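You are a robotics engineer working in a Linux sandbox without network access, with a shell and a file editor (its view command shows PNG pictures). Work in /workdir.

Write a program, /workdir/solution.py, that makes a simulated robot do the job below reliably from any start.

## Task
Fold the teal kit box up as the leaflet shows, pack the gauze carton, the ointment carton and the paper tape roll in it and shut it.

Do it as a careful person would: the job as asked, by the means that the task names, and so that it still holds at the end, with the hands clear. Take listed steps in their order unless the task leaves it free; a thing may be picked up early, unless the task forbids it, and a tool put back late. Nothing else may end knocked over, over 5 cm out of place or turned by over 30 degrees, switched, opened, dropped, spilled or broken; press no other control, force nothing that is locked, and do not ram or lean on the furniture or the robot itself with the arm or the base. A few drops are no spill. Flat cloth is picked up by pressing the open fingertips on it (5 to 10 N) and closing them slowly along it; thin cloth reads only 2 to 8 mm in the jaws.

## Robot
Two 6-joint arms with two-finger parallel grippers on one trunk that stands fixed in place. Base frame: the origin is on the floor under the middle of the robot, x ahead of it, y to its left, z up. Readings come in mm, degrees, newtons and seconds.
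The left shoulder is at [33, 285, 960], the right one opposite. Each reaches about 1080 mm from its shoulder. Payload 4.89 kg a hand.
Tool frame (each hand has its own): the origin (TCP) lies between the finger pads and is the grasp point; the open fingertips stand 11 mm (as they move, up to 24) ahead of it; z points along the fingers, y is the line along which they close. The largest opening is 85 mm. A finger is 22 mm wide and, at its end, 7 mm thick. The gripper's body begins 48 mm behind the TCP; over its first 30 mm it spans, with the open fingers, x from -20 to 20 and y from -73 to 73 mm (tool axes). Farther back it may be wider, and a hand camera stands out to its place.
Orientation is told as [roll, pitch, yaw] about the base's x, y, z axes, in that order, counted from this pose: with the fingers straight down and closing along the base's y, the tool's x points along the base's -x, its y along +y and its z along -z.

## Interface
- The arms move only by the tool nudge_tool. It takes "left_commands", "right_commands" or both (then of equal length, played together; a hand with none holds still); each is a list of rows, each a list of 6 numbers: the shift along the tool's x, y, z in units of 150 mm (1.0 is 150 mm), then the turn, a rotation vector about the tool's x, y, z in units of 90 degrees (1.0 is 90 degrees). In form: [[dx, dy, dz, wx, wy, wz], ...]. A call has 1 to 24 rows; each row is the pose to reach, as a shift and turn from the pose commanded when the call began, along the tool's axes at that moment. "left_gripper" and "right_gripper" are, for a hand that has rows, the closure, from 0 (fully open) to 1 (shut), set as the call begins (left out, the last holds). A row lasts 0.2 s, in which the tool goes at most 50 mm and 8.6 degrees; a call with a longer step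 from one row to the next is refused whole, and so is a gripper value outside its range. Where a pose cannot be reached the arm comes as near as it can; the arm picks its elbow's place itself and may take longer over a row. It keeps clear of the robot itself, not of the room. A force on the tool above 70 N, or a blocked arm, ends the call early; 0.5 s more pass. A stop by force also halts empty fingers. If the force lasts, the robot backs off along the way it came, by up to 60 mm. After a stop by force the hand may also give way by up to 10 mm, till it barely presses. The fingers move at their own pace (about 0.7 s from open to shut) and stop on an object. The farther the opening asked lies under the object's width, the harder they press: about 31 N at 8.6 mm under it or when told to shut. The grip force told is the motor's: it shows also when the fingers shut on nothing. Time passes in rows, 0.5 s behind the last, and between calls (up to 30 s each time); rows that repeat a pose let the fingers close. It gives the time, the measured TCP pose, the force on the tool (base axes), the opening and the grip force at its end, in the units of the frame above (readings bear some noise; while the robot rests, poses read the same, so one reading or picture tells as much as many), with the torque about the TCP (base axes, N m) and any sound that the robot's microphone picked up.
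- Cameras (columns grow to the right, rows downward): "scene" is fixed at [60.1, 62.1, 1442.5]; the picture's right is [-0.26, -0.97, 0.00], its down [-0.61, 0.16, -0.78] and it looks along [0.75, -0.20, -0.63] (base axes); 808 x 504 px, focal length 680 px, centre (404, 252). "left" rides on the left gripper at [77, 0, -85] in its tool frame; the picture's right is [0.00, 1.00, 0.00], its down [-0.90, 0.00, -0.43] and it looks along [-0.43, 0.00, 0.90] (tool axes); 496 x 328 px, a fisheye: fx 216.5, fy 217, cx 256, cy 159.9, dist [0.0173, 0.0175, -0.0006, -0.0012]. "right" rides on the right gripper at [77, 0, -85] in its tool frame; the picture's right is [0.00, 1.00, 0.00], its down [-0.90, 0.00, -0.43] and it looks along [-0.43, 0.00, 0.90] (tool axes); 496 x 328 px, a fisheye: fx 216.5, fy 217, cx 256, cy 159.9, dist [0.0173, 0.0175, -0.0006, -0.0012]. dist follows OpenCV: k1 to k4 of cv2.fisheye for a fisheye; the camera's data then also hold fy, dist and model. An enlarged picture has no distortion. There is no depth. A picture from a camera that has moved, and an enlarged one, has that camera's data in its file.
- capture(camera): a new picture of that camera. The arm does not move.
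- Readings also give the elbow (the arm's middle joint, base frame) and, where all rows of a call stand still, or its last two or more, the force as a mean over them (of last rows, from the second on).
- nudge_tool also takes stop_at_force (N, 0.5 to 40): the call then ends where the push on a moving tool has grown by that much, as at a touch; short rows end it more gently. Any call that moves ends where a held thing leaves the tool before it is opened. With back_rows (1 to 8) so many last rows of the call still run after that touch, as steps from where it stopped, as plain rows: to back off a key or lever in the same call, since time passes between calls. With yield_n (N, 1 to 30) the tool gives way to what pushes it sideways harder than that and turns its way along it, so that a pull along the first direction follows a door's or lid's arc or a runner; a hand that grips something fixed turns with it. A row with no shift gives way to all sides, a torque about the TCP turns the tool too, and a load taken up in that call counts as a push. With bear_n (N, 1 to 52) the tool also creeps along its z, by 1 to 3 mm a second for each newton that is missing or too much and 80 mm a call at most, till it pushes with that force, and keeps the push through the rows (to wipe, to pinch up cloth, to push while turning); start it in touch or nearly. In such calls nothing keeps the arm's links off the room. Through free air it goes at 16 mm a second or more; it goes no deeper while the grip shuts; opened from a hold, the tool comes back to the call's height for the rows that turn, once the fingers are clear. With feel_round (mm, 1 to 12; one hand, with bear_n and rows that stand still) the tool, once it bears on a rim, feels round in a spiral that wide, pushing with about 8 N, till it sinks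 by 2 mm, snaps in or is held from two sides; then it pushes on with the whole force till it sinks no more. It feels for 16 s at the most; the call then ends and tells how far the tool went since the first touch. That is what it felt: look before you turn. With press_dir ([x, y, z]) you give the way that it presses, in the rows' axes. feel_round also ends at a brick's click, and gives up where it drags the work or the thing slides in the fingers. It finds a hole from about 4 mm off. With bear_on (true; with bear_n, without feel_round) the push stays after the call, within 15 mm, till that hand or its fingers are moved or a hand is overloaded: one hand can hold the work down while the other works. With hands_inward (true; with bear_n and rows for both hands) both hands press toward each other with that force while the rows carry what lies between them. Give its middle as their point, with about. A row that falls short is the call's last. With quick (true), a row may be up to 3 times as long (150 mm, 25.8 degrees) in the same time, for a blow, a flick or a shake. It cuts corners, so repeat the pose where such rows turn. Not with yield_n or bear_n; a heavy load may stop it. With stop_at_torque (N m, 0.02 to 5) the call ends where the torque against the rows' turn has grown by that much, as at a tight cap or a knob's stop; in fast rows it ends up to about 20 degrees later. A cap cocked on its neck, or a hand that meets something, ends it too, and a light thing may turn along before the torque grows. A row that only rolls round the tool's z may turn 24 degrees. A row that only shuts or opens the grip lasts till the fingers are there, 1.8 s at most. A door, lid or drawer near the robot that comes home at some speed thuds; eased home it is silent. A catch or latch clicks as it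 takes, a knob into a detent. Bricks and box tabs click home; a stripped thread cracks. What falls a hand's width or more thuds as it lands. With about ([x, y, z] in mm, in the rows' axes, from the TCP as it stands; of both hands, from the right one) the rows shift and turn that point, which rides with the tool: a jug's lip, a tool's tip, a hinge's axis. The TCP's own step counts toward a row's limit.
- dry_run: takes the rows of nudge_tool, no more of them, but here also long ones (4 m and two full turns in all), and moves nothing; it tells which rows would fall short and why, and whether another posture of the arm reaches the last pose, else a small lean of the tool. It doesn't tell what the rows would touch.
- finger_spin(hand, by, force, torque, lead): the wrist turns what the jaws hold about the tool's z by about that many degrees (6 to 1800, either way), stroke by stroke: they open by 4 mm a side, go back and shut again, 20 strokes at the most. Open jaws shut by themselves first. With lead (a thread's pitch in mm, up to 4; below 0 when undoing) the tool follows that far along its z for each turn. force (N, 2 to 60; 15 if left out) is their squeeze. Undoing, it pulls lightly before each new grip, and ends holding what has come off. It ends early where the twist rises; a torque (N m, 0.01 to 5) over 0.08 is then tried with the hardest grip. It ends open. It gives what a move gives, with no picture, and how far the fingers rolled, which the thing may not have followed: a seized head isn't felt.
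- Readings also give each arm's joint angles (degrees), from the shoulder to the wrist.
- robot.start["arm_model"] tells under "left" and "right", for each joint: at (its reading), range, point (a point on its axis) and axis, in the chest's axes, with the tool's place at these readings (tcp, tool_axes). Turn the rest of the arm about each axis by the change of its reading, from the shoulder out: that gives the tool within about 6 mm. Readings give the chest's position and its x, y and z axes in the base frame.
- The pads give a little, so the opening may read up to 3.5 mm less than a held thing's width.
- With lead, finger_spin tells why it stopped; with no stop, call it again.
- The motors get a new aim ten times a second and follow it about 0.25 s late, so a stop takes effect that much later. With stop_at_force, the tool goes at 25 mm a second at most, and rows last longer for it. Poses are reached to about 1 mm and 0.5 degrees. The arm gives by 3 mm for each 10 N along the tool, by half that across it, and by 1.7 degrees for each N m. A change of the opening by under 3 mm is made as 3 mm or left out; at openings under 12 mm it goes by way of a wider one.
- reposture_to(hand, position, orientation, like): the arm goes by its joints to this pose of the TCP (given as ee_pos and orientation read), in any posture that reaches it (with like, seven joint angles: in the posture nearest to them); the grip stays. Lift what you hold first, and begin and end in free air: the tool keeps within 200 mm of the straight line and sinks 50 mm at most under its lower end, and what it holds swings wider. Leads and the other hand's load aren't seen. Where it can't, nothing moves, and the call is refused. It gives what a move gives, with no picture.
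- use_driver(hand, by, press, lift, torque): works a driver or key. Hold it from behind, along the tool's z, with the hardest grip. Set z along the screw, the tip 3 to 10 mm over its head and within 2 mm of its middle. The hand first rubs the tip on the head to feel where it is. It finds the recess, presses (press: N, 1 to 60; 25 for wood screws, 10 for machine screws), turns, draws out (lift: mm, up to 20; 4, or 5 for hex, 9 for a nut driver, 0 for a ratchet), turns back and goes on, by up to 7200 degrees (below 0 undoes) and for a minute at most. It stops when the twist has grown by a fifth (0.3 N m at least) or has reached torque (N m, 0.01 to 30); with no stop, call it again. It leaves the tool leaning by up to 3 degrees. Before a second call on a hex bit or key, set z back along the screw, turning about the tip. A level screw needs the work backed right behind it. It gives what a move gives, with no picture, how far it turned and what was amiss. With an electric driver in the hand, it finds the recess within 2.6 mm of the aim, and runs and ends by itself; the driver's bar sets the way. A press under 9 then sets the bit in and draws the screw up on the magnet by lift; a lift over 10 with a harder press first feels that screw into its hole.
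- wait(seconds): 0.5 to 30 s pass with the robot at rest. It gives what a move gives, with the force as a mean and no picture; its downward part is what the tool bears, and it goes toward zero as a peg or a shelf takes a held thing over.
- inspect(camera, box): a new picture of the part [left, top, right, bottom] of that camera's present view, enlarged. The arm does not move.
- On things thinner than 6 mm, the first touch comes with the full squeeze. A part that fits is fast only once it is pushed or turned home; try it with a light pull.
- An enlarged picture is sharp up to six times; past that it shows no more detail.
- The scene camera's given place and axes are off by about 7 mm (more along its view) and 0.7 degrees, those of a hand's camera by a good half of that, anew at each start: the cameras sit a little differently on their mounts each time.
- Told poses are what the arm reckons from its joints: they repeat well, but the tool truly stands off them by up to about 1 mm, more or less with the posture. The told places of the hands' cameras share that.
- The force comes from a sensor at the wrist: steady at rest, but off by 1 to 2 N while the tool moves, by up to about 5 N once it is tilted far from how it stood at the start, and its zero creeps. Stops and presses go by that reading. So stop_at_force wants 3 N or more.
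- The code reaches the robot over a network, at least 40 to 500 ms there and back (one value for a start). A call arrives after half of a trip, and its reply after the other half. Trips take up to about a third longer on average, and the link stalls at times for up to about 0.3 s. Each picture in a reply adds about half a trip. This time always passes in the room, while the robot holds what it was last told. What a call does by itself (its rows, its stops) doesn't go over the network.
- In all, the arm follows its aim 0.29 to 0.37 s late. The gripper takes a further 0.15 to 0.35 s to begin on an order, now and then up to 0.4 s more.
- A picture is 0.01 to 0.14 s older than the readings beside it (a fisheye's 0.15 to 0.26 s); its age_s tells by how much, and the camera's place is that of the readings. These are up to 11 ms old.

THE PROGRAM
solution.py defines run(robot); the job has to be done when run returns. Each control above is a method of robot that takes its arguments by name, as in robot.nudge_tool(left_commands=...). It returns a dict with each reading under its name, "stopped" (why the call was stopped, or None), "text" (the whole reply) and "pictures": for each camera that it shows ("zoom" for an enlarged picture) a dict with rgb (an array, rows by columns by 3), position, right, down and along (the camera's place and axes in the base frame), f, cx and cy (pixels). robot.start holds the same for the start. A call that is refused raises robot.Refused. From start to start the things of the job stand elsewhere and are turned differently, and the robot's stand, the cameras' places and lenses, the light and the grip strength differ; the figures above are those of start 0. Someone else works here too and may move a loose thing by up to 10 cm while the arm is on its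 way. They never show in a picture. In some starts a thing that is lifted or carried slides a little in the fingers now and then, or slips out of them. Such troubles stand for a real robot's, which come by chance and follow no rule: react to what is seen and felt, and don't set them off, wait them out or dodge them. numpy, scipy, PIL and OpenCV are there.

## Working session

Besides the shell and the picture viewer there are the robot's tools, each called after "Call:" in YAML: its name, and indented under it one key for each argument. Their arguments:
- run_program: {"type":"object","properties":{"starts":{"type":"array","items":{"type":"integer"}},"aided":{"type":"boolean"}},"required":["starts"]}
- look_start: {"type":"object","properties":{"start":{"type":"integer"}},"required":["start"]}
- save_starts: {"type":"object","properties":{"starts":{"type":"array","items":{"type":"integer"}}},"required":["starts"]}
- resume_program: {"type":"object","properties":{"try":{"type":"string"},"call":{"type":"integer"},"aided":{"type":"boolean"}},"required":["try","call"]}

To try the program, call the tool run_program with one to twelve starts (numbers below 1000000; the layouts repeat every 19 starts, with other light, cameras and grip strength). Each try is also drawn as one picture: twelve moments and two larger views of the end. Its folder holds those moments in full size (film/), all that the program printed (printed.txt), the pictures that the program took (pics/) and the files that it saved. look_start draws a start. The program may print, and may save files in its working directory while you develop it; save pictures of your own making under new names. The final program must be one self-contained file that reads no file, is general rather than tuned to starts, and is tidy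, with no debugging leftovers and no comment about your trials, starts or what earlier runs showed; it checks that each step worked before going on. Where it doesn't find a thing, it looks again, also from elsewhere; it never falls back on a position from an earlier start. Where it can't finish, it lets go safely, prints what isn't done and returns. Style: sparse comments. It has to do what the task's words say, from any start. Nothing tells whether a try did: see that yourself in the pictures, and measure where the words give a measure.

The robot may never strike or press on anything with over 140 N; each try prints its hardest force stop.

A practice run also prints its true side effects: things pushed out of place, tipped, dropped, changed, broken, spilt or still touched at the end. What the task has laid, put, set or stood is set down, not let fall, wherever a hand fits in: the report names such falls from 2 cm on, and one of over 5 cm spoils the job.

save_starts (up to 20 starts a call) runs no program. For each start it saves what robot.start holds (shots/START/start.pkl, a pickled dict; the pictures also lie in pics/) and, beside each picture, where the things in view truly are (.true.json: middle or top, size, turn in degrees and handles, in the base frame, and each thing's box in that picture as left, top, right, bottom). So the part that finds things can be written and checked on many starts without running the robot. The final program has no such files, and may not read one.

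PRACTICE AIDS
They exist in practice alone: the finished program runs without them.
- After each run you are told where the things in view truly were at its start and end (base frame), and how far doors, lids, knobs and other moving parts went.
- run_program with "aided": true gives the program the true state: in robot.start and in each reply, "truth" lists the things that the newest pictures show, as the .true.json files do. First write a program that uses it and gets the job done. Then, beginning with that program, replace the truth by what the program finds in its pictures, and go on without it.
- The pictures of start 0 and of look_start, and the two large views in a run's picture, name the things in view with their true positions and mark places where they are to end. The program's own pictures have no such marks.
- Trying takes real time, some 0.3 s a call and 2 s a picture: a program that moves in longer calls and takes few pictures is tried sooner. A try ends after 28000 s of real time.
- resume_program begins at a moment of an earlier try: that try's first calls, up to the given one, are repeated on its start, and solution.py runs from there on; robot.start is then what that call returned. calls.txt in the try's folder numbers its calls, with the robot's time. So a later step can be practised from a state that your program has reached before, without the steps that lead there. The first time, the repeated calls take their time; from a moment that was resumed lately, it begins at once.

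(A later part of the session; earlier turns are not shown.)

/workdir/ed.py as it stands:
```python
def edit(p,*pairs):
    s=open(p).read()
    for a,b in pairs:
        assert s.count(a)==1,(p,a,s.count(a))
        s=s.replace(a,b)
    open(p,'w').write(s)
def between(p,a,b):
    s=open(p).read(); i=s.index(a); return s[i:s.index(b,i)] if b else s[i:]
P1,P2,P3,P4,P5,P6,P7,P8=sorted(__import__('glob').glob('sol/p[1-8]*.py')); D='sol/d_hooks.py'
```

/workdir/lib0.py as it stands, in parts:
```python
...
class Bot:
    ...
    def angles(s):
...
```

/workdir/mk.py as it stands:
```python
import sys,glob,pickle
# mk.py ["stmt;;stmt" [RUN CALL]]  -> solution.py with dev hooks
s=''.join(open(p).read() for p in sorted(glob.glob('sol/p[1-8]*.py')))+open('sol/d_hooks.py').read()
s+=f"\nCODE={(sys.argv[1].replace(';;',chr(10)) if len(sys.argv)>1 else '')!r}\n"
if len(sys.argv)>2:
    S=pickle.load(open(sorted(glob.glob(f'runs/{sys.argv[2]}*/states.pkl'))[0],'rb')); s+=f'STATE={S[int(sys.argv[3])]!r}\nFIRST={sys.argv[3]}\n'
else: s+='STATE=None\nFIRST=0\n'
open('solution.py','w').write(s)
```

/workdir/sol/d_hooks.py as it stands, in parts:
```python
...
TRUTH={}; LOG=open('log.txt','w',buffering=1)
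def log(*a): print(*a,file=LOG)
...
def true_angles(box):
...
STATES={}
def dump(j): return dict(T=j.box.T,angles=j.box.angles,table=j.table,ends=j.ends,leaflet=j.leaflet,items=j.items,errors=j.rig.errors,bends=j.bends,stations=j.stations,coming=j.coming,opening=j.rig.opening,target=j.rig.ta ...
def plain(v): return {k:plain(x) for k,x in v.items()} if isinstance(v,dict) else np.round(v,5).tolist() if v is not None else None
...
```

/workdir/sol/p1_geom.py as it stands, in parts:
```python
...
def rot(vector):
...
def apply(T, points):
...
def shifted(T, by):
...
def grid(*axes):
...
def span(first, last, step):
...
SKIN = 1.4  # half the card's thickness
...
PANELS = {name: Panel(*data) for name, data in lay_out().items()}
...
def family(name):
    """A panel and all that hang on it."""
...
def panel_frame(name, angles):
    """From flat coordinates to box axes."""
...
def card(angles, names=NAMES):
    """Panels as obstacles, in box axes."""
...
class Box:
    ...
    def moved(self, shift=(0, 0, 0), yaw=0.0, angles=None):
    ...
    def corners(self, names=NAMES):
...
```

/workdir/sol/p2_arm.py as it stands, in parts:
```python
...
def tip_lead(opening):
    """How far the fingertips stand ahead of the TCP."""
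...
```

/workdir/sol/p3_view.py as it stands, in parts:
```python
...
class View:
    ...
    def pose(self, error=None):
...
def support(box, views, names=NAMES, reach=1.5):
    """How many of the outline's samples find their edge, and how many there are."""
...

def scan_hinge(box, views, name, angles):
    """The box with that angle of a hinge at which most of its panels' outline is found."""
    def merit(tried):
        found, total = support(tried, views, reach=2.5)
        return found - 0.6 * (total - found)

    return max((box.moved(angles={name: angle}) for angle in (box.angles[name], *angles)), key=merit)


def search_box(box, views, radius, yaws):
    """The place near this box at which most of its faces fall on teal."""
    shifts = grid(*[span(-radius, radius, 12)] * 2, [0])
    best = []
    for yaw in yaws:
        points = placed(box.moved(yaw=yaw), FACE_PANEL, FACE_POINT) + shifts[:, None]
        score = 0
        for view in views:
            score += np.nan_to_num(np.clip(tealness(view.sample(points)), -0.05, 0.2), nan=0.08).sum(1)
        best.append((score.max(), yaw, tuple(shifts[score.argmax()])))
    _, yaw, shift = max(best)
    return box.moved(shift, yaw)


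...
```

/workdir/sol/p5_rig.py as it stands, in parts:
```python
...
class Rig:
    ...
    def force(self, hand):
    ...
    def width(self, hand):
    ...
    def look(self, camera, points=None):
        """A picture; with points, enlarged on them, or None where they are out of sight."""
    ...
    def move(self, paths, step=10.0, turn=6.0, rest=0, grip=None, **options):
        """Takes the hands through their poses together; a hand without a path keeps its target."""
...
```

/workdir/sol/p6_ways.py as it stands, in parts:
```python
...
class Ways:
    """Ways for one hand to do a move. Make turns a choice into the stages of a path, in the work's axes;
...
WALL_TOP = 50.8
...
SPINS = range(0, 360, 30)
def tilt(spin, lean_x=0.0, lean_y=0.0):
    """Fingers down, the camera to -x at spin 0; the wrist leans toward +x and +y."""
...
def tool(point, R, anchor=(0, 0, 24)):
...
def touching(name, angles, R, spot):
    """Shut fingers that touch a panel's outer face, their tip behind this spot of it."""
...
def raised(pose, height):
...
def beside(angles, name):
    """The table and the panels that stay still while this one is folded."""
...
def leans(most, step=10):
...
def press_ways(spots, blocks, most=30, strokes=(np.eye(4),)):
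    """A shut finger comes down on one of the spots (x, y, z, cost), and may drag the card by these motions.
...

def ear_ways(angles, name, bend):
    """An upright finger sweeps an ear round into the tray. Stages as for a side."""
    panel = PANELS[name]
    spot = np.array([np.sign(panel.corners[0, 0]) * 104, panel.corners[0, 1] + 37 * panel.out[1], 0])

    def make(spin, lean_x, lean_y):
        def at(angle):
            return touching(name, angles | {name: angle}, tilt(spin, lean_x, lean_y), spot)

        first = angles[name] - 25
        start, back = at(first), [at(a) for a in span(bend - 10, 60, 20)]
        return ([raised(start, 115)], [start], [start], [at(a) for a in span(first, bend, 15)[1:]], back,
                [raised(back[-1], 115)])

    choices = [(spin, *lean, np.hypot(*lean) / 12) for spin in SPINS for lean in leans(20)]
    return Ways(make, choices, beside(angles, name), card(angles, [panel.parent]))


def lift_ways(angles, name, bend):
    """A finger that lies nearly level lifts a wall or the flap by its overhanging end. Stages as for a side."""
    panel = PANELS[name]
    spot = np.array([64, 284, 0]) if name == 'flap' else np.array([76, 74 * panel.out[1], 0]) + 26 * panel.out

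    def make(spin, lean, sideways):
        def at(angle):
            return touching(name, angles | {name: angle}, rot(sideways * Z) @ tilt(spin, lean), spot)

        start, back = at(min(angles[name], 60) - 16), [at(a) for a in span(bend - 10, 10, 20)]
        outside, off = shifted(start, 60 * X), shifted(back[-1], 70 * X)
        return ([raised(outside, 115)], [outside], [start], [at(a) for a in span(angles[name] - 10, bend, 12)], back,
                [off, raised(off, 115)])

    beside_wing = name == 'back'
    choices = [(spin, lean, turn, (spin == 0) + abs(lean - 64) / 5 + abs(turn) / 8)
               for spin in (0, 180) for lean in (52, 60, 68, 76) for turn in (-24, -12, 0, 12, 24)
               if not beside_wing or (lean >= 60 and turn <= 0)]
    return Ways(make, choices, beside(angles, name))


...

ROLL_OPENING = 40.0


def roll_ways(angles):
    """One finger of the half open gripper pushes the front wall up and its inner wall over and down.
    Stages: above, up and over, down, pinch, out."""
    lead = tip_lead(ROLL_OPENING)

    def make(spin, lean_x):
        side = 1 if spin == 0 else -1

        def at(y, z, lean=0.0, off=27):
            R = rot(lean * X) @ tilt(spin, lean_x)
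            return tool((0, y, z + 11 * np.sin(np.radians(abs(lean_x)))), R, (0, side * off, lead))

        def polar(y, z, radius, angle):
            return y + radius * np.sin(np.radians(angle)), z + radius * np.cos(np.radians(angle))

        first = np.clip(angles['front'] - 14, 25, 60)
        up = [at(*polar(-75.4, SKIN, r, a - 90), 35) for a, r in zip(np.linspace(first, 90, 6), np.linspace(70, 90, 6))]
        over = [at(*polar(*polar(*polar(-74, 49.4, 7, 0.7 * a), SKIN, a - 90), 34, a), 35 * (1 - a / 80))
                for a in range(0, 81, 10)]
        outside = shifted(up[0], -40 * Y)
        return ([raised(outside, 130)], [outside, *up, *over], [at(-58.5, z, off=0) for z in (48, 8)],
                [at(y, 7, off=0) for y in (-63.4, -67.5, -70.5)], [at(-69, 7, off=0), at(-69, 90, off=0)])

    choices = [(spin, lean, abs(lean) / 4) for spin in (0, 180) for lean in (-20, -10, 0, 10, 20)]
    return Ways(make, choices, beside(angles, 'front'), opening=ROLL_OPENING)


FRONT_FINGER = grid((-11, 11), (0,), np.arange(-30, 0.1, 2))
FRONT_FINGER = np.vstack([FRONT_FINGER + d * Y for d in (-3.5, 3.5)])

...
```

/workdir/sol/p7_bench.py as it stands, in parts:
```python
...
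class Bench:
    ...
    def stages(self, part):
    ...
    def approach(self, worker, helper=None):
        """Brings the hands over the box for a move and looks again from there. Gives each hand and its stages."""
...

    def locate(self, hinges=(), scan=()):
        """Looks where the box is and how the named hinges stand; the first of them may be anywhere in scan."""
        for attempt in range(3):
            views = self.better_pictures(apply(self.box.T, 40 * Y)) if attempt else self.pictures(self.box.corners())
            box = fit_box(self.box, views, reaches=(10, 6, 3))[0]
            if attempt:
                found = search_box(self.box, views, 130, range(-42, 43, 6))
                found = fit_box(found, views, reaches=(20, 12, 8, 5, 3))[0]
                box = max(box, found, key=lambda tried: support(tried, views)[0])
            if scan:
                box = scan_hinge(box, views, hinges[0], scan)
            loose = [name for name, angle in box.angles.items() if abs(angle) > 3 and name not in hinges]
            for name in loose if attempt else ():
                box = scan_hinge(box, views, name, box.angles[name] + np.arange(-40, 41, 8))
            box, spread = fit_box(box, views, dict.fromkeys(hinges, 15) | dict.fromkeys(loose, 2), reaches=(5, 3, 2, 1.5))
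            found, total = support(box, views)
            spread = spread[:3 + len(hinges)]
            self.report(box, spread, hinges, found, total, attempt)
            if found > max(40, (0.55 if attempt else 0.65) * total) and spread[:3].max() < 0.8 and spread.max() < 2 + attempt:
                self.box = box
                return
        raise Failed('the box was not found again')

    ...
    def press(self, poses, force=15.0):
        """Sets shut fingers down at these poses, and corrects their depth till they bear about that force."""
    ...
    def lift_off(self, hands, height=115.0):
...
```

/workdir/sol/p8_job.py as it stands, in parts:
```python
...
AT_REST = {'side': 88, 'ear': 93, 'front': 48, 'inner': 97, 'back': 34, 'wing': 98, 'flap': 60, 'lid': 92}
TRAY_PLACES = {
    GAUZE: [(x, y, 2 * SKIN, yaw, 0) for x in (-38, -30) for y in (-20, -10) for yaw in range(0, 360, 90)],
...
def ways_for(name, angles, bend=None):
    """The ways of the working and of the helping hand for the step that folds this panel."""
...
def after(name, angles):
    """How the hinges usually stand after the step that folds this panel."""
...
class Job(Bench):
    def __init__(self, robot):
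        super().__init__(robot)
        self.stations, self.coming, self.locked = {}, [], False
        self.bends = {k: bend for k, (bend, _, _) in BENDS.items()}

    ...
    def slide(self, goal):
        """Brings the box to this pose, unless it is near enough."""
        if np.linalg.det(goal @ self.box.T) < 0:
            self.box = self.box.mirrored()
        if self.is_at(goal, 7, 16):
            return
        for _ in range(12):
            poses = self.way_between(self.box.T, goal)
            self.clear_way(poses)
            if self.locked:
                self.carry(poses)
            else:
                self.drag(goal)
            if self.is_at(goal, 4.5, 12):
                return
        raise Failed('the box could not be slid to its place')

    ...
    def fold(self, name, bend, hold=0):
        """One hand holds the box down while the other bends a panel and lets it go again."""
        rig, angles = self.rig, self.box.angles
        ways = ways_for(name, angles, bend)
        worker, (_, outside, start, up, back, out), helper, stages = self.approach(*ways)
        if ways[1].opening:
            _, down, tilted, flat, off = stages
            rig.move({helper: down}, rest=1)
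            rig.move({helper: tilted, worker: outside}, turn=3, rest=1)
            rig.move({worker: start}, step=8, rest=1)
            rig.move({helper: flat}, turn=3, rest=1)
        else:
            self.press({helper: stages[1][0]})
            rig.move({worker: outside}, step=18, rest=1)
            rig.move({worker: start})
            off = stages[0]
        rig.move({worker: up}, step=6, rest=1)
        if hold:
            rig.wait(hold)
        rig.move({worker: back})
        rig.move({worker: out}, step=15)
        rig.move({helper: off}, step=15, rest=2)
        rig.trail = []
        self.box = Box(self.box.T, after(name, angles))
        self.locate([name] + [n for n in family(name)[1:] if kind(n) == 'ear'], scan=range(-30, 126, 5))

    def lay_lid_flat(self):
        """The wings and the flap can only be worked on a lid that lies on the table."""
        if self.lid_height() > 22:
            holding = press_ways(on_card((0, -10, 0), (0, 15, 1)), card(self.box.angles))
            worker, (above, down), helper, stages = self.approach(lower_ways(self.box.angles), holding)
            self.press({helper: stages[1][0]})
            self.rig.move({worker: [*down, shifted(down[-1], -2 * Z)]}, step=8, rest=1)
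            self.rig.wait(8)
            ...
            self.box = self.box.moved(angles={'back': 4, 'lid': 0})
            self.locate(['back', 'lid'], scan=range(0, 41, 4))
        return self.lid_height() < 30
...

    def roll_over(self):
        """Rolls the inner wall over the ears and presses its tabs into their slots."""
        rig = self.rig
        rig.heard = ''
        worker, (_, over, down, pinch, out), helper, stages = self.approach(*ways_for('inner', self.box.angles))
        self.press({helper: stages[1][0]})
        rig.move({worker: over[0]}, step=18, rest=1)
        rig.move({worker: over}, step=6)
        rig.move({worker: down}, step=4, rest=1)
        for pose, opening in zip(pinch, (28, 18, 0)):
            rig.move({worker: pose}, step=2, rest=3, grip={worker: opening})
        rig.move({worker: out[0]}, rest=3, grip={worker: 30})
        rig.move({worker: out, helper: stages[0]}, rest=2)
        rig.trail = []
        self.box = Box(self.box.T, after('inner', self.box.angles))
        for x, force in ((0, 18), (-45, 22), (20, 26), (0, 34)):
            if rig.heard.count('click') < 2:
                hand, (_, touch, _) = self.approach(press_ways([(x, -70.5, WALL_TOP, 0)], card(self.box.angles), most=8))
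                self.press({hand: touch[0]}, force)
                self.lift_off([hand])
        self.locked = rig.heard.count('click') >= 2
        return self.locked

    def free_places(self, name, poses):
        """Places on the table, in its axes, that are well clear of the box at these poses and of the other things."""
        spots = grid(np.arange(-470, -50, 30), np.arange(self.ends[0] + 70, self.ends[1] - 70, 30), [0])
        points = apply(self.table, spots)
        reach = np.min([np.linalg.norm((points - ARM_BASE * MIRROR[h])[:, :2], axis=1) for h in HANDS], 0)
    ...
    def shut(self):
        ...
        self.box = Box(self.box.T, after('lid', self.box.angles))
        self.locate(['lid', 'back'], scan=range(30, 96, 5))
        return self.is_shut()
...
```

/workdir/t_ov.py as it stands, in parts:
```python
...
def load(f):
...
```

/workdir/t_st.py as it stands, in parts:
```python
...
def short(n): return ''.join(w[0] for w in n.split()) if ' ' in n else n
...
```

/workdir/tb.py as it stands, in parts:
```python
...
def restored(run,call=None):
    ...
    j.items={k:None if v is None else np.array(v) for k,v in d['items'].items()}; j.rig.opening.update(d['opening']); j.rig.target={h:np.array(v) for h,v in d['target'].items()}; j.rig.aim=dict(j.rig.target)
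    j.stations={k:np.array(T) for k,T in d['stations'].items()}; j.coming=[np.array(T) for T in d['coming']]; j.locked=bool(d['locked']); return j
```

View /tmp/a.png

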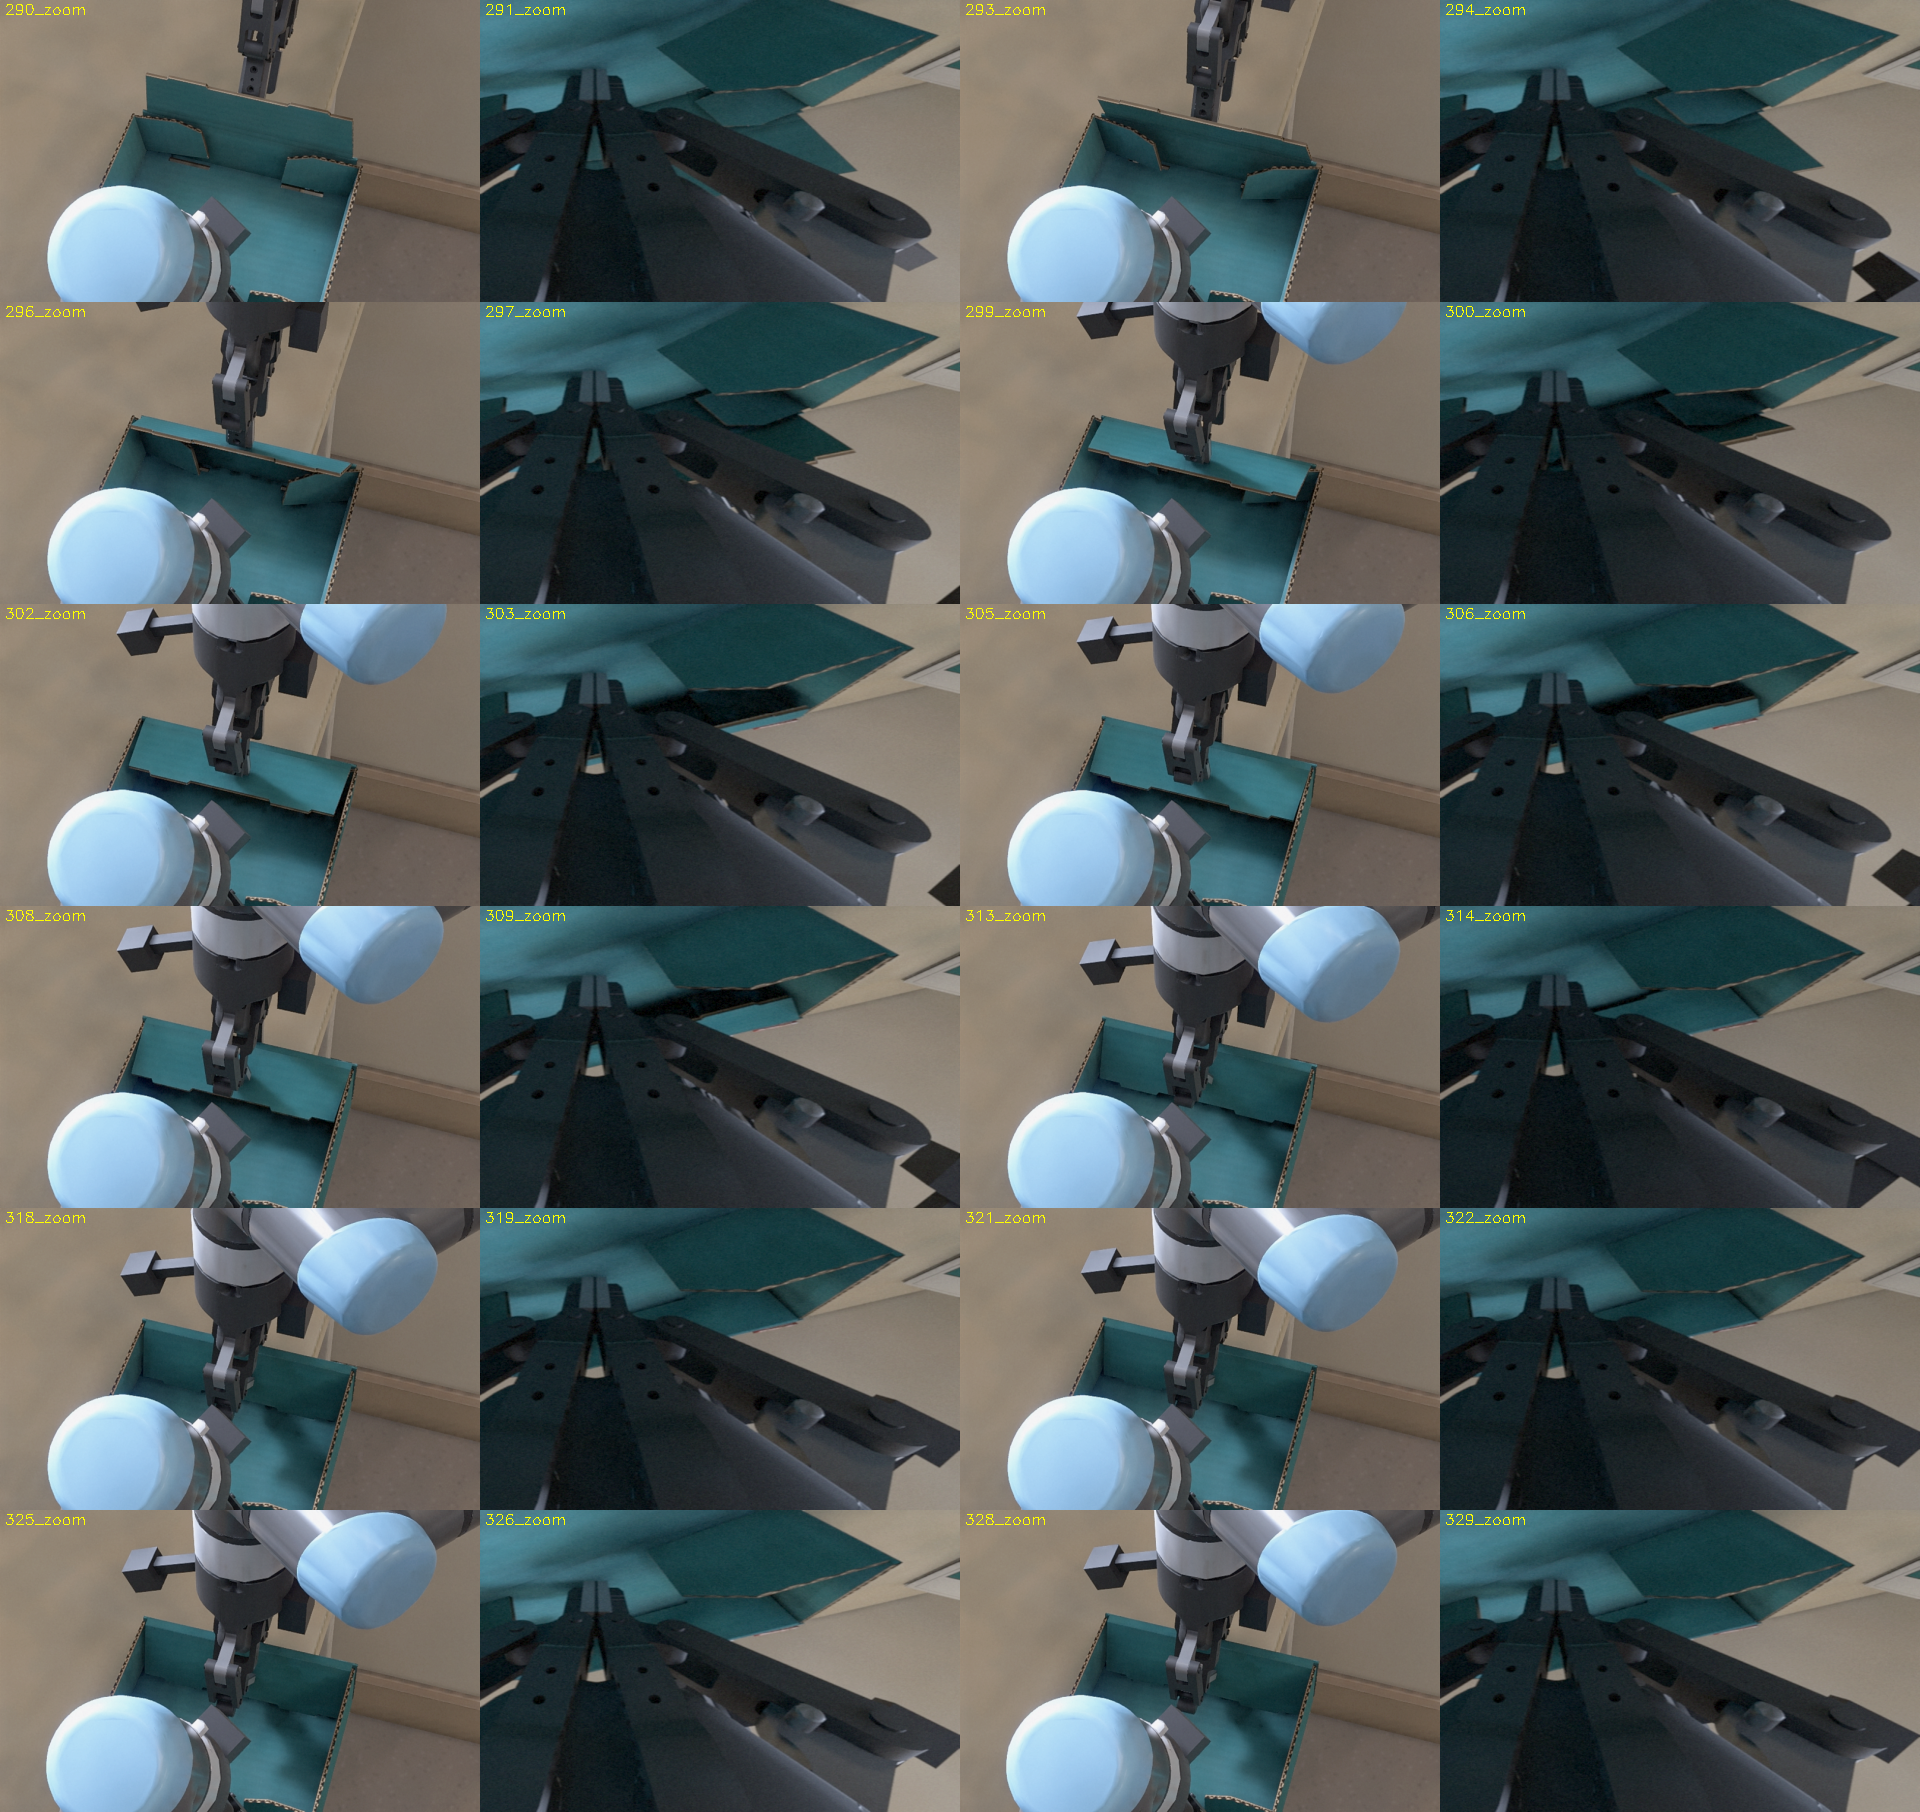

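```bash
cd /workdir && ls runs | grep -n 021; cut -c1-260 runs/021_start0/printed.txt | tail -32; grep -n "def go" -A32 lib0.py | head -60
```

```text
20:021_start0
     fw=88 iw=3 lbe=81 lfe=91 ls=84 rbe=80 rfe=89 rs=86 wt=3 box [658.0, -90.0, 741.0] -132.0 t0
80 R [-1.1 31.1  6.4] [ 0.7 -0.7 17.8] L [ -0.8 -61.6  60.4] [-0.1  0.   5.3]
   w 40.8 0.5 []
     fw=91 iw=13 lbe=81 lfe=97 ls=84 rbe=80 rfe=97 rs=85 wt=58 box [658.0, -90.0, 741.0] -132.0 t0
48 R [-1.1 31.1  6.4] [ 1.1 -0.9 17.9] L [ -0.8 -58.1  47.9] [-0.1  0.2  5.4]
   w 41.1 0.7 []
     fw=91 iw=13 lbe=81 lfe=98 ls=88 rbe=80 rfe=98 rs=88 wt=79 box [658.0, -90.0, 741.0] -132.0 t0
40 R [-1.1 31.1  6.4] [ 1.  -0.8 17.8] L [ -0.7 -58.   40.3] [-1.3  1.   5.3]
   w 41.1 1.1 []
     fw=91 iw=12 lbe=81 lfe=96 ls=91 rbe=80 rfe=96 rs=91 wt=93 box [658.0, -90.0, 741.0] -132.0 t0
30 R [-1.1 31.1  6.4] [ 0.8 -0.9 17.6] L [ -0.4 -56.9  31.6] [0.9 2.4 7.4]
   w 42.2 2.0 []
     fw=91 iw=20 lbe=81 lfe=94 ls=91 rbe=80 rfe=94 rs=91 wt=99 box [658.0, -90.0, 741.0] -132.0 t0
20 R [-1.1 31.1  6.4] [ 1.  -1.  17.7] L [ -0.4 -57.1  21.3] [-0.2  3.6  6.1]
   w 43.2 2.7 []
     fw=91 iw=40 lbe=81 lfe=92 ls=91 rbe=80 rfe=92 rs=91 wt=99 box [658.0, -90.0, 741.0] -132.0 t0
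8 R [-1.2 31.   6.4] [ 0.9 -1.1 18.1] L [ -0.8 -56.6   8.7] [0.  3.  4.7]
   w 43.5 2.2 []
     fw=90 iw=56 lbe=81 lfe=92 ls=91 rbe=80 rfe=91 rs=91 wt=98 box [658.0, -90.0, 741.0] -132.0 t0
  stopped: stopped in row 5 (left hand): the held thing left the tool; the comman
28 R [-1.1 30.6  7.5] [ 1.4 -2.4  2.9] L [  0.2 -63.4   4.7] [0.4 3.4 3.2]
   w 28.6 1.9 []
     fw=90 iw=59 lbe=81 lfe=90 ls=91 rbe=80 rfe=90 rs=91 wt=98 box [657.0, -90.0, 741.0] -132.0 t0
18 R [-1.2 30.4  7.5] [ 1.  -2.7  3.1] L [  0.1 -66.7   5.2] [-0.4  3.7  4.6]
   w 22.4 13.0 []
     fw=89 iw=79 lbe=81 lfe=90 ls=89 rbe=80 rfe=90 rs=91 wt=86 box [656.0, -89.0, 741.0] -132.0 t0
0 R [-0.7 31.5  7.4] [1.2 0.  3. ] L [  0.2 -71.8   5. ] [ 0.9 -2.3  6.1]
   w 9.2 19.7 []
     fw=90 iw=109 lbe=81 lfe=90 ls=89 rbe=80 rfe=90 rs=91 wt=71 box [657.0, -90.0, 741.0] -132.0 t0
off R [-0.9 31.5  7.4] [1.1 0.2 3.2] L [  0.6 -68.5  86.6] [ 0.4  0.4 -0.2]
   w 30.3 0.1 []
     fw=90 iw=101 lbe=81 lfe=90 ls=89 rbe=80 rfe=90 rs=91 wt=78 box [657.0, -90.0, 741.0] -132.0 t0
25:    def go(s,left=None,right=None,lg=None,rg=None,step=40,turn=8,hold=0,**kw):
26-        W={h:(w if isinstance(w,list) else [w]) for h,w in (('left',left),('right',right)) if w is not None}
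27-        for h,g in (('left',lg),('right',rg)):
28-            if g is not None and h not in W: W[h]=[s.cmd[h]]
29-        for h in W:
30-            if np.linalg.norm(s.force(h))<5.5 and np.linalg.norm(s.pose(h)[0]-s.cmd[h][0])>3: s.cmd[h]=s.pose(h)
31-        n=max(len(w) for w in W.values())
32-        P={h:[] for h in W}; cur={h:s.cmd[h] for h in W}
33-        for i in range(n):
34-            tg={h:W[h][min(i,len(W[h])-1)] for h in W}
35-            k=max(1,max(int(np.ceil(max(np.linalg.norm(tg[h][0]-cur[h][0])/step,ang(cur[h][1],tg[h][1])/turn)-1e-6)) for h in W))
36-            for h in W:
37-                w=Rot.from_matrix(cur[h][1].T@tg[h][1]).as_rotvec()
38-                for j in range(1,k+1):
39-                    P[h].append((cur[h][0]+(tg[h][0]-cur[h][0])*j/k,cur[h][1]@Rot.from_rotvec(w*j/k).as_matrix()))
40-            cur=tg
41-        for h in W:
42-            P[h]+=[P[h][-1]]*hold; k=np.array([ik(h,*q) for q in P[h]])
43-            if k[:,0].max()>795 or k[:,1].min()<15: print('  reach',h,k[:,0].max().round(),k[:,1].min().round())
44-        N=len(next(iter(P.values())))
45-        for a in range(0,N,24):
46-            args=dict(kw)
47-            for h in W:
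48-                p,R=s.cmd[h]
49-                args[h+'_commands']=[list(R.T@(q-p)/150)+list(np.degrees(Rot.from_matrix(R.T@Q).as_rotvec())/90) for q,Q in P[h][a:a+24]]
50-                g=lg if h=='left' else rg
51-                if g is not None and a==0: args[h+'_gripper']=float(g)
52-            d=s.take(s.r.nudge_tool(**args)); s.n+=1
53-            for h in W: s.cmd[h]=P[h][a:a+24][-1]
54-            if d['stopped']:
55-                print('  stopped:',d['stopped'][:70])
56-                for h in W: s.cmd[h]=s.pose(h)
57-                if 'limit' in d['stopped']: s.cap(); print(s.angles()); raise SystemError('force')
```

```bash
cd /workdir && python - <<'EOF'
import cv2,numpy as np
I=[]
for n in (299,305,308,313,318,328):
    im=cv2.imread(f'runs/038_start1/pics/{n}_zoom.png'); h,w=im.shape[:2]
    c=im[int(h*.12):int(h*.8),int(w*.36):int(w*.68)]; c=cv2.resize(c,(320,440)); I.append((255*(c/255.)**.6).astype(np.uint8))
cv2.imwrite('/tmp/a.png',np.hstack(I))
EOF
cat > /tmp/code2.txt <<'EOF'
rig=j.rig; worker='right'; helper='left'
def S(t):
    rig.look('scene',apply(j.box.T,grid((-95,95),(-130,0),(0,90))))
    A=true_angles(j.box); L=np.linalg.inv(j.box.T); tb=TRUTH['teal kit box']
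    log(t,robot.n,{short(k):round(v) for k,v in A.items() if k in('front','top','inner','near side','far side','near front ear','far front ear')},'tcp',apply(L,rig.pose(worker)[:3,3]),'F',rig.force(worker)@j.box.T[:3,:3],'w',rig.width(worker),rig.reading[worker+'_grip_force'],'box',apply(L,tb['centre']))
rig.opening[worker]=40.
S('start')
rig.look(worker)
rig.move({}, rest=6, grip={worker: 0}); log(rig.reading['text'][:900]); S('shut')
rig.move({}, rest=6, grip={worker: 54}); S('open'); rig.look(worker)
rig.move({}, rest=6, grip={worker: 40}); S('40')
P=rig.target[worker]
for d, opening in zip((5,9,12), (28, 18, 0)):
    rig.move({worker: shifted(P,-d*j.box.T[:3,1])}, step=2, rest=3, grip={worker: opening}); S(f'p{opening}')
EOF
python - <<'EOF'
import pickle
S=pickle.load(open('/workdir/runs/038_start1/states.pkl','rb')); print(list(S)); S[274]=S[max(S)]; pickle.dump(S,open('/workdir/runs/038_start1/states.pkl','wb'))
EOF
cd /workdir; python mk.py "$(cat /tmp/code2.txt)" 038_start1 274; sed -n 272,276p runs/038_start1/calls.txt
```

```text
[284]
272 731.1 s nudge_tool
273 731.5 s inspect
274 732.1 s inspect
275 734.6 s nudge_tool
276 735.0 s inspect
```

View /tmp/a.png

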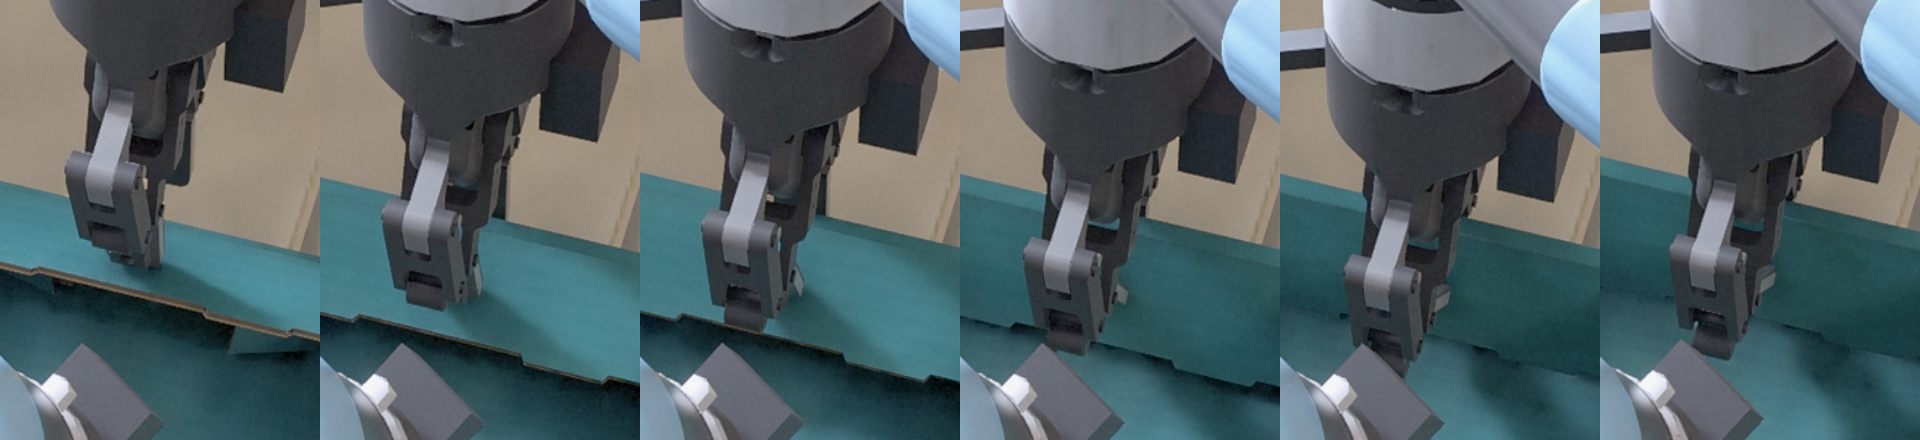

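```bash
cd /workdir
python - <<'EOF'
from ed import *
edit(P6,(between(P6,'ROLL_OPENING = 40.0','FRONT_FINGER = grid'),'''ROLL_OPENING = 40.0
# Opening, y and height while the inner wall goes down. A fingertip that has to slide down a slope would curl.
ROLL_ARC = ((40, -58.5, 48), (40, -58.5, 39), (36, -60.5, 33), (31, -63, 27), (27, -64.5, 19), (27, -64, 7),
            (18, -67.5, 7), (0, -70.5, 7))


def roll_ways(angles):
    """One finger of the half open gripper pushes the front wall up and its inner wall over and down, the other
    backs the wall. Stages: above, up and over, down, out."""
    front, top, inner = (angles[name] for name in family('front'))
    states = [(a, top, inner) for a in np.linspace(np.clip(front - 14, 25, 60), 90, 6)]
    states += [(90, 0.7 * a, 0.3 * a) for a in range(10, 81, 10) if a > top + inner]

    def make(spin, lean_x):
        def at(y, z, lean=0.0, off=0):
            return tool((0, y, z + 11 * np.sin(np.radians(abs(lean_x)))), rot(lean * X) @ tilt(spin, lean_x),
                        (0, off if spin == 0 else -off, tip_lead(ROLL_OPENING)))

        def pushing(state):
            spot = (0, np.interp(sum(state), (30, 90), (-144, -163)), -SKIN)
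            _, y, z = apply(panel_frame('inner', dict(zip(family('front'), state))), spot)
            return at(y, z, np.interp(sum(state), (90, 170), (35, 0)), ROLL_OPENING / 2 + 7)

        over = [pushing(state) for state in states]
        outside = shifted(over[0], -40 * Y)
        return [raised(outside, 130)], [outside, *over], [at(y, z) for _, y, z in ROLL_ARC], [at(-69, 7), at(-69, 90)]

    choices = [(spin, lean, abs(lean) / 4) for spin in (0, 180) for lean in (-20, -10, 0, 10, 20)]
    return Ways(make, choices, beside(angles, 'front'), opening=ROLL_OPENING)


'''),
(between(P6,'def ear_ways','def lift_ways'),'''def ear_ways(angles, name, bend):
    """An upright finger sweeps an ear round into the tray. That tilts the side outward, so on its way out
    the finger presses the ear down. Stages as for a side."""
    panel = PANELS[name]
    x, y = np.sign(panel.corners[0, :2])

    def make(spin, lean_x, lean_y):
        R = tilt(spin, lean_x, lean_y)

        def at(angle):
            return touching(name, angles | {name: angle}, R, np.array([102 * x, 108 * y, 0]))

        first = angles[name] - 25
        start, back = at(first), [at(a) for a in span(bend - 10, 60, 20)]
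        on_top = tool((62 * x, 68.5 * y, 45.5 + 9 * abs(R[0, 2])), R)
        return ([raised(start, 115)], [start], [start], [at(a) for a in span(first, bend, 15)[1:]], back,
                [raised(back[-1], 95), raised(on_top, 95), shifted(on_top, 8 * Z), *[on_top] * 4, raised(on_top, 115)])

    choices = [(spin, *lean, np.hypot(*lean) / 12) for spin in SPINS for lean in leans(20)]
    return Ways(make, choices, beside(angles, name), card(angles, [panel.parent]))


'''))
edit(P3,(between(P3,'def scan_hinge','def search_box'),'''def likeliest(box, views, guesses):
    """The box with those of the guessed angles at which most of its outline is found."""
    def merit(tried):
        found, total = support(tried, views, reach=2.5)
        return found - 0.6 * (total - found)

    return max((box.moved(angles=guess) for guess in ({}, *guesses)), key=merit)


def sweep(name, angles):
    return [{name: angle} for angle in angles]


'''))
edit(P7,('''    def locate(self, hinges=(), scan=()):
        """Looks where the box is and how the named hinges stand; the first of them may be anywhere in scan."""''','''    def locate(self, hinges=(), guesses=()):
        """Looks where the box is and how the named hinges stand, which may be as in one of the guesses."""'''),
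('''            if scan:
                box = scan_hinge(box, views, hinges[0], scan)
''','''            box = likeliest(box, views, guesses)
'''),
("box = scan_hinge(box, views, name, box.angles[name] + np.arange(-40, 41, 8))","box = likeliest(box, views, sweep(name, box.angles[name] + np.arange(-40, 41, 8)))"))
edit(P8,("scan=range(-30, 126, 5))","sweep(name, range(-30, 126, 5)))"),
("scan=range(0, 41, 4))","sweep('back', range(0, 41, 4)))"),
("scan=range(30, 96, 5))","sweep('lid', range(30, 96, 5)))"),
(between(P8,'    def roll_over','    def free_places'),'''    def roll_over(self):
        """Rolls the inner wall over the ears and presses its tabs into their slots."""
        rig = self.rig
        if not self.is_rolled():
            worker, (_, over, down, out), helper, stages = self.approach(*ways_for('inner', self.box.angles))
            self.press({helper: stages[1][0]})
            rig.move({worker: over[0]}, step=18, rest=1)
            rig.move({worker: over}, step=6)
            for pose, (opening, _, _) in zip(down, ROLL_ARC):
                rig.move({worker: pose}, step=3, rest=1 if opening > 20 else 3, grip={worker: opening})
            rig.move({worker: out[0]}, rest=3, grip={worker: 30})
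            rig.move({worker: out, helper: stages[0]}, rest=2)
            rig.trail = []
            self.box = Box(self.box.T, after('inner', self.box.angles))
            self.locate(['front'], SPRUNG)
        for x, force in ((0, 18), (-45, 22), (20, 26), (0, 34)):
            if self.is_rolled() and rig.heard.count('click') < 2:
                hand, (_, touch, _) = self.approach(press_ways([(x, -70.5, WALL_TOP, 0)], card(self.box.angles), most=8))
                self.press({hand: touch[0]}, force)
                self.lift_off([hand])
                self.locate(['front'], SPRUNG)
        return self.is_rolled()

    def is_rolled(self):
        return self.box.angles['front'] > 80 and self.box.angles['inner'] > 70

'''),
("self.stations, self.coming, self.locked = {}, [], False","self.stations, self.coming = {}, []"),
("if self.locked:","if self.is_rolled():"),
("TRAY_PLACES = {","SPRUNG = [dict(front=front, top=top, inner=0.6 * top) for front in (40, 46, 52) for top in (0, 15, 30, 44, 51, 58)]\nTRAY_PLACES = {"))
edit(D,(",locked=float(j.locked)",""),("; j.locked=bool(d['locked'])",""))
edit('tb.py',("; j.locked=bool(d['locked'])",""))
EOF
python mk.py "j.persist(j.roll_over)" 036_start1 228
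```

```text
(no output)
```

Call:
resume_program:
  try: "036_start1"
  call: 228
  aided: true

```text
start 1: the program ran to its end; ended at 754 s after 44 calls; force stops 0; side effects: none; picture: runs/039_start1/film.png
truly, at the start (base frame, mm): teal kit box middle [726.0, -142.0, 741.0], turned 52.0 degrees; gauze carton middle [911.0, -460.0, 751.0], turned 143.0 degrees; teal kit box inside top [725.0, -141.0, 743.0], turned 52.0 degrees; ointment carton middle [1048.0, -430.0, 750.0], turned -166.0 degrees; paper tape roll middle [417.0, 70.0, 749.0], turned 71.0 degrees; teal kit box lid flap middle [507.0, 32.0, 741.0], turned to 0.0 degrees (shut 90.0, open 0.0); teal kit box right lid wing middle [639.0, 61.0, 741.0], turned to 0.0 degrees (shut 90.0, open 0.0); teal kit box lid middle [576.0, -23.0, 741.0], turned to 0.0 degrees (shut 90.0, open 0.0); teal kit box back wall middle [649.0, -81.0, 741.0], turned to -0.0 degrees (shut 90.0, open 0.0); teal kit box left lid wing middle [509.0, -104.0, 741.0], turned to 0.0 degrees (shut 90.0, open 0.0); teal kit box right back ear middle [721.0, 9.0, 741.0], turned to 0.0 degrees (shut 90.0, open 0.0); teal kit box left front ear middle [733.0, -294.0, 741.0], turned to -0.0 degrees (shut 90.0, open 0.0); teal kit box left back ear middle [578.0, -172.0, 741.0], turned to 0.0 degrees (shut 90.0, open 0.0); teal kit box left side middle [655.0, -232.0, 741.0], turned to 0.0 degrees (shut 90.0, open 0.0); teal kit box right side middle [798.0, -51.0, 741.0], turned to 0.0 degrees (shut 90.0, open 0.0); leaflet middle [952.0, 31.0, 873.0], turned -45.0 degrees
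truly, at the end (base frame, mm): teal kit box middle [585.0, -169.0, 742.0], turned 46.0 degrees; gauze carton middle [911.0, -460.0, 751.0], turned 143.0 degrees; teal kit box inside top [583.0, -168.0, 743.0], turned 46.0 degrees; ointment carton middle [1048.0, -430.0, 750.0], turned -166.0 degrees; paper tape roll middle [551.0, 250.0, 749.0], turned -63.0 degrees; teal kit box wall top middle [635.0, -219.0, 790.0], turned to 84.3 degrees (shut 90.0, open 0.0); teal kit box inner wall middle [633.0, -217.0, 767.0], turned to 94.8 degrees (shut 90.0, open 0.0); teal kit box front wall middle [638.0, -221.0, 766.0], turned to 89.4 degrees (shut 90.0, open 0.0); teal kit box left front ear middle [591.0, -264.0, 766.0], turned to 89.6 degrees (shut 90.0, open 0.0); teal kit box right front ear middle [679.0, -174.0, 766.0], turned to 89.6 degrees (shut 90.0, open 0.0); teal kit box left side middle [520.0, -235.0, 766.0], turned to 89.5 degrees (shut 90.0, open 0.0); teal kit box right side middle [649.0, -104.0, 766.0], turned to 89.1 degrees (shut 90.0, open 0.0); teal kit box left back ear middle [491.0, -168.0, 766.0], turned to 95.7 degrees (shut 90.0, open 0.0); teal kit box right back ear middle [581.0, -75.0, 766.0], turned to 94.3 degrees (shut 90.0, open 0.0); teal kit box back wall middle [514.0, -101.0, 742.0], turned to -0.1 degrees (shut 90.0, open 0.0); teal kit box lid middle [448.0, -35.0, 741.0], turned to 0.0 degrees (shut 90.0, open 0.0)
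truly, parts that move: teal kit box lid flap turns from 90 (shut) to 0 (open) degrees: 0 at the start, 0 to 0 on the way, 0 at the end; teal kit box right lid wing turns from 90 (shut) to 0 (open) degrees: 0 at the start, 0 to 0 on the way, 0 at the end; teal kit box lid turns from 90 (shut) to 0 (open) degrees: 0 at the start, 0 to 0 on the way, 0 at the end; teal kit box back wall turns from 90 (shut) to 0 (open) degrees: -0 at the start, -0.8 to -0 on the way, -0.1 at the end; teal kit box left lid wing turns from 90 (shut) to 0 (open) degrees: 0 at the start, 0 to 0 on the way, 0 at the end; teal kit box right back ear turns from 90 (shut) to 0 (open) degrees: 0 at the start, 0 to 94.3 on the way, 94.3 at the end; teal kit box left front ear turns from 90 (shut) to 0 (open) degrees: -0 at the start, -0 to 114.5 on the way, 89.6 at the end; teal kit box left back ear turns from 90 (shut) to 0 (open) degrees: 0 at the start, 0 to 95.7 on the way, 95.7 at the end
```

```bash
cd /workdir && cat runs/039_start1/log.txt | cut -c1-200
```

```text
#231 roll_over
   plan r[0,0] l[0,42,3,300,0,30]
 239 see -47,-38,0.5 err [ 0.2 -0.6] 0.4 0.95/493 sd0.2
  STOP 248 stopped in row 4 (right hand): the held thing left the tool; the comma
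 259 see -48,-37,0.7 err [ 0.7 -0.1] 0.6 0.83/447 sd0.4 front=89(90)
   plan l[0,-70,51,0,0,0]
 264 see -48,-37,0.6 err [ 0.5 -0. ] 0.5 0.86/570 sd0.3
   266 heard: click, click
 272 see -48,-37,0.7 err [-0.1  0.4] -0.4 0.87/571 sd0.4 front=88(89)
# 272 end {'front': 89, 'top': 84, 'inner': 95, 'back': 0, 'lid': 0, 'ns': 89, 'nfe': 90, 'nbe': 94, 'fs': 90, 'ffe': 90, 'fbe': 96}
```

```bash
cd /workdir && python mk.py "j.box=Box(j.box.T,after('inner',j.box.angles));;j.locate(['front'],SPRUNG);;j.persist(j.roll_over)" 036_start1 291
```

```text
(no output)
```

Call:
resume_program:
  try: "036_start1"
  call: 291
  aided: true

```text
start 1: the program ran to its end; ended at 1477 s after 262 calls; force stops 1, the hardest at 76 N; side effects: none; picture: runs/040_start1/film.png
truly, at the start (base frame, mm): teal kit box middle [726.0, -142.0, 741.0], turned 52.0 degrees; gauze carton middle [911.0, -460.0, 751.0], turned 143.0 degrees; teal kit box inside top [725.0, -141.0, 743.0], turned 52.0 degrees; ointment carton middle [1048.0, -430.0, 750.0], turned -166.0 degrees; paper tape roll middle [417.0, 70.0, 749.0], turned 71.0 degrees; teal kit box lid flap middle [507.0, 32.0, 741.0], turned to 0.0 degrees (shut 90.0, open 0.0); teal kit box right lid wing middle [639.0, 61.0, 741.0], turned to 0.0 degrees (shut 90.0, open 0.0); teal kit box lid middle [576.0, -23.0, 741.0], turned to 0.0 degrees (shut 90.0, open 0.0); teal kit box back wall middle [649.0, -81.0, 741.0], turned to -0.0 degrees (shut 90.0, open 0.0); teal kit box left lid wing middle [509.0, -104.0, 741.0], turned to 0.0 degrees (shut 90.0, open 0.0); teal kit box right back ear middle [721.0, 9.0, 741.0], turned to 0.0 degrees (shut 90.0, open 0.0); teal kit box left front ear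 middle [733.0, -294.0, 741.0], turned to -0.0 degrees (shut 90.0, open 0.0); teal kit box left back ear middle [578.0, -172.0, 741.0], turned to 0.0 degrees (shut 90.0, open 0.0); teal kit box left side middle [655.0, -232.0, 741.0], turned to 0.0 degrees (shut 90.0, open 0.0); teal kit box right side middle [798.0, -51.0, 741.0], turned to 0.0 degrees (shut 90.0, open 0.0); leaflet middle [952.0, 31.0, 873.0], turned -45.0 degrees
truly, at the end (base frame, mm): teal kit box middle [522.0, -494.0, 54.0], turned -128.0 degrees; gauze carton middle [911.0, -460.0, 751.0], turned 143.0 degrees; teal kit box inside top [521.0, -493.0, 52.0], turned -128.0 degrees; ointment carton middle [1048.0, -430.0, 750.0], turned -166.0 degrees; paper tape roll middle [551.0, 250.0, 749.0], turned -63.0 degrees
truly, parts that move: teal kit box lid flap turns from 90 (shut) to 0 (open) degrees: 0 at the start, 0 to 0 on the way, 0 at the end; teal kit box right lid wing turns from 90 (shut) to 0 (open) degrees: 0 at the start, 0 to 0.3 on the way, 0.3 at the end; teal kit box lid turns from 90 (shut) to 0 (open) degrees: 0 at the start, -0.3 to 2.8 on the way, -0.3 at the end; teal kit box back wall turns from 90 (shut) to 0 (open) degrees: -0 at the start, -0.9 to 3 on the way, 1.2 at the end; teal kit box left lid wing turns from 90 (shut) to 0 (open) degrees: 0 at the start, 0 to 0 on the way, 0 at the end; teal kit box right back ear turns from 90 (shut) to 0 (open) degrees: 0 at the start, 0 to 94.3 on the way, 37.2 at the end; teal kit box left front ear turns from 90 (shut) to 0 (open) degrees: -0 at the start, -0 to 131.6 on the way, 88.9 at the end; teal kit box left back ear turns from 90 (shut) to 0 (open) degrees: 0 at the start, 0 to 95.7 on the way, 94.7 at the end
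last):
  File "solution.py", line 2135, in run
    try: exec(CODE,globals()|{'j':j,'robot':r})
         ~~~~^^^^^^^^^^^^^^^^^^^^^^^^^^^^^^^^^^
  File "<string>", line 3, in <module>
  File "solution.py", line 1984, in persist
    self.locate()
    ~~~~~~~~~~~^^
  File "solution.py", line 1485, in locate
    raise Failed('the box was not found again')
<run_path>.Failed: the box was not found again
```

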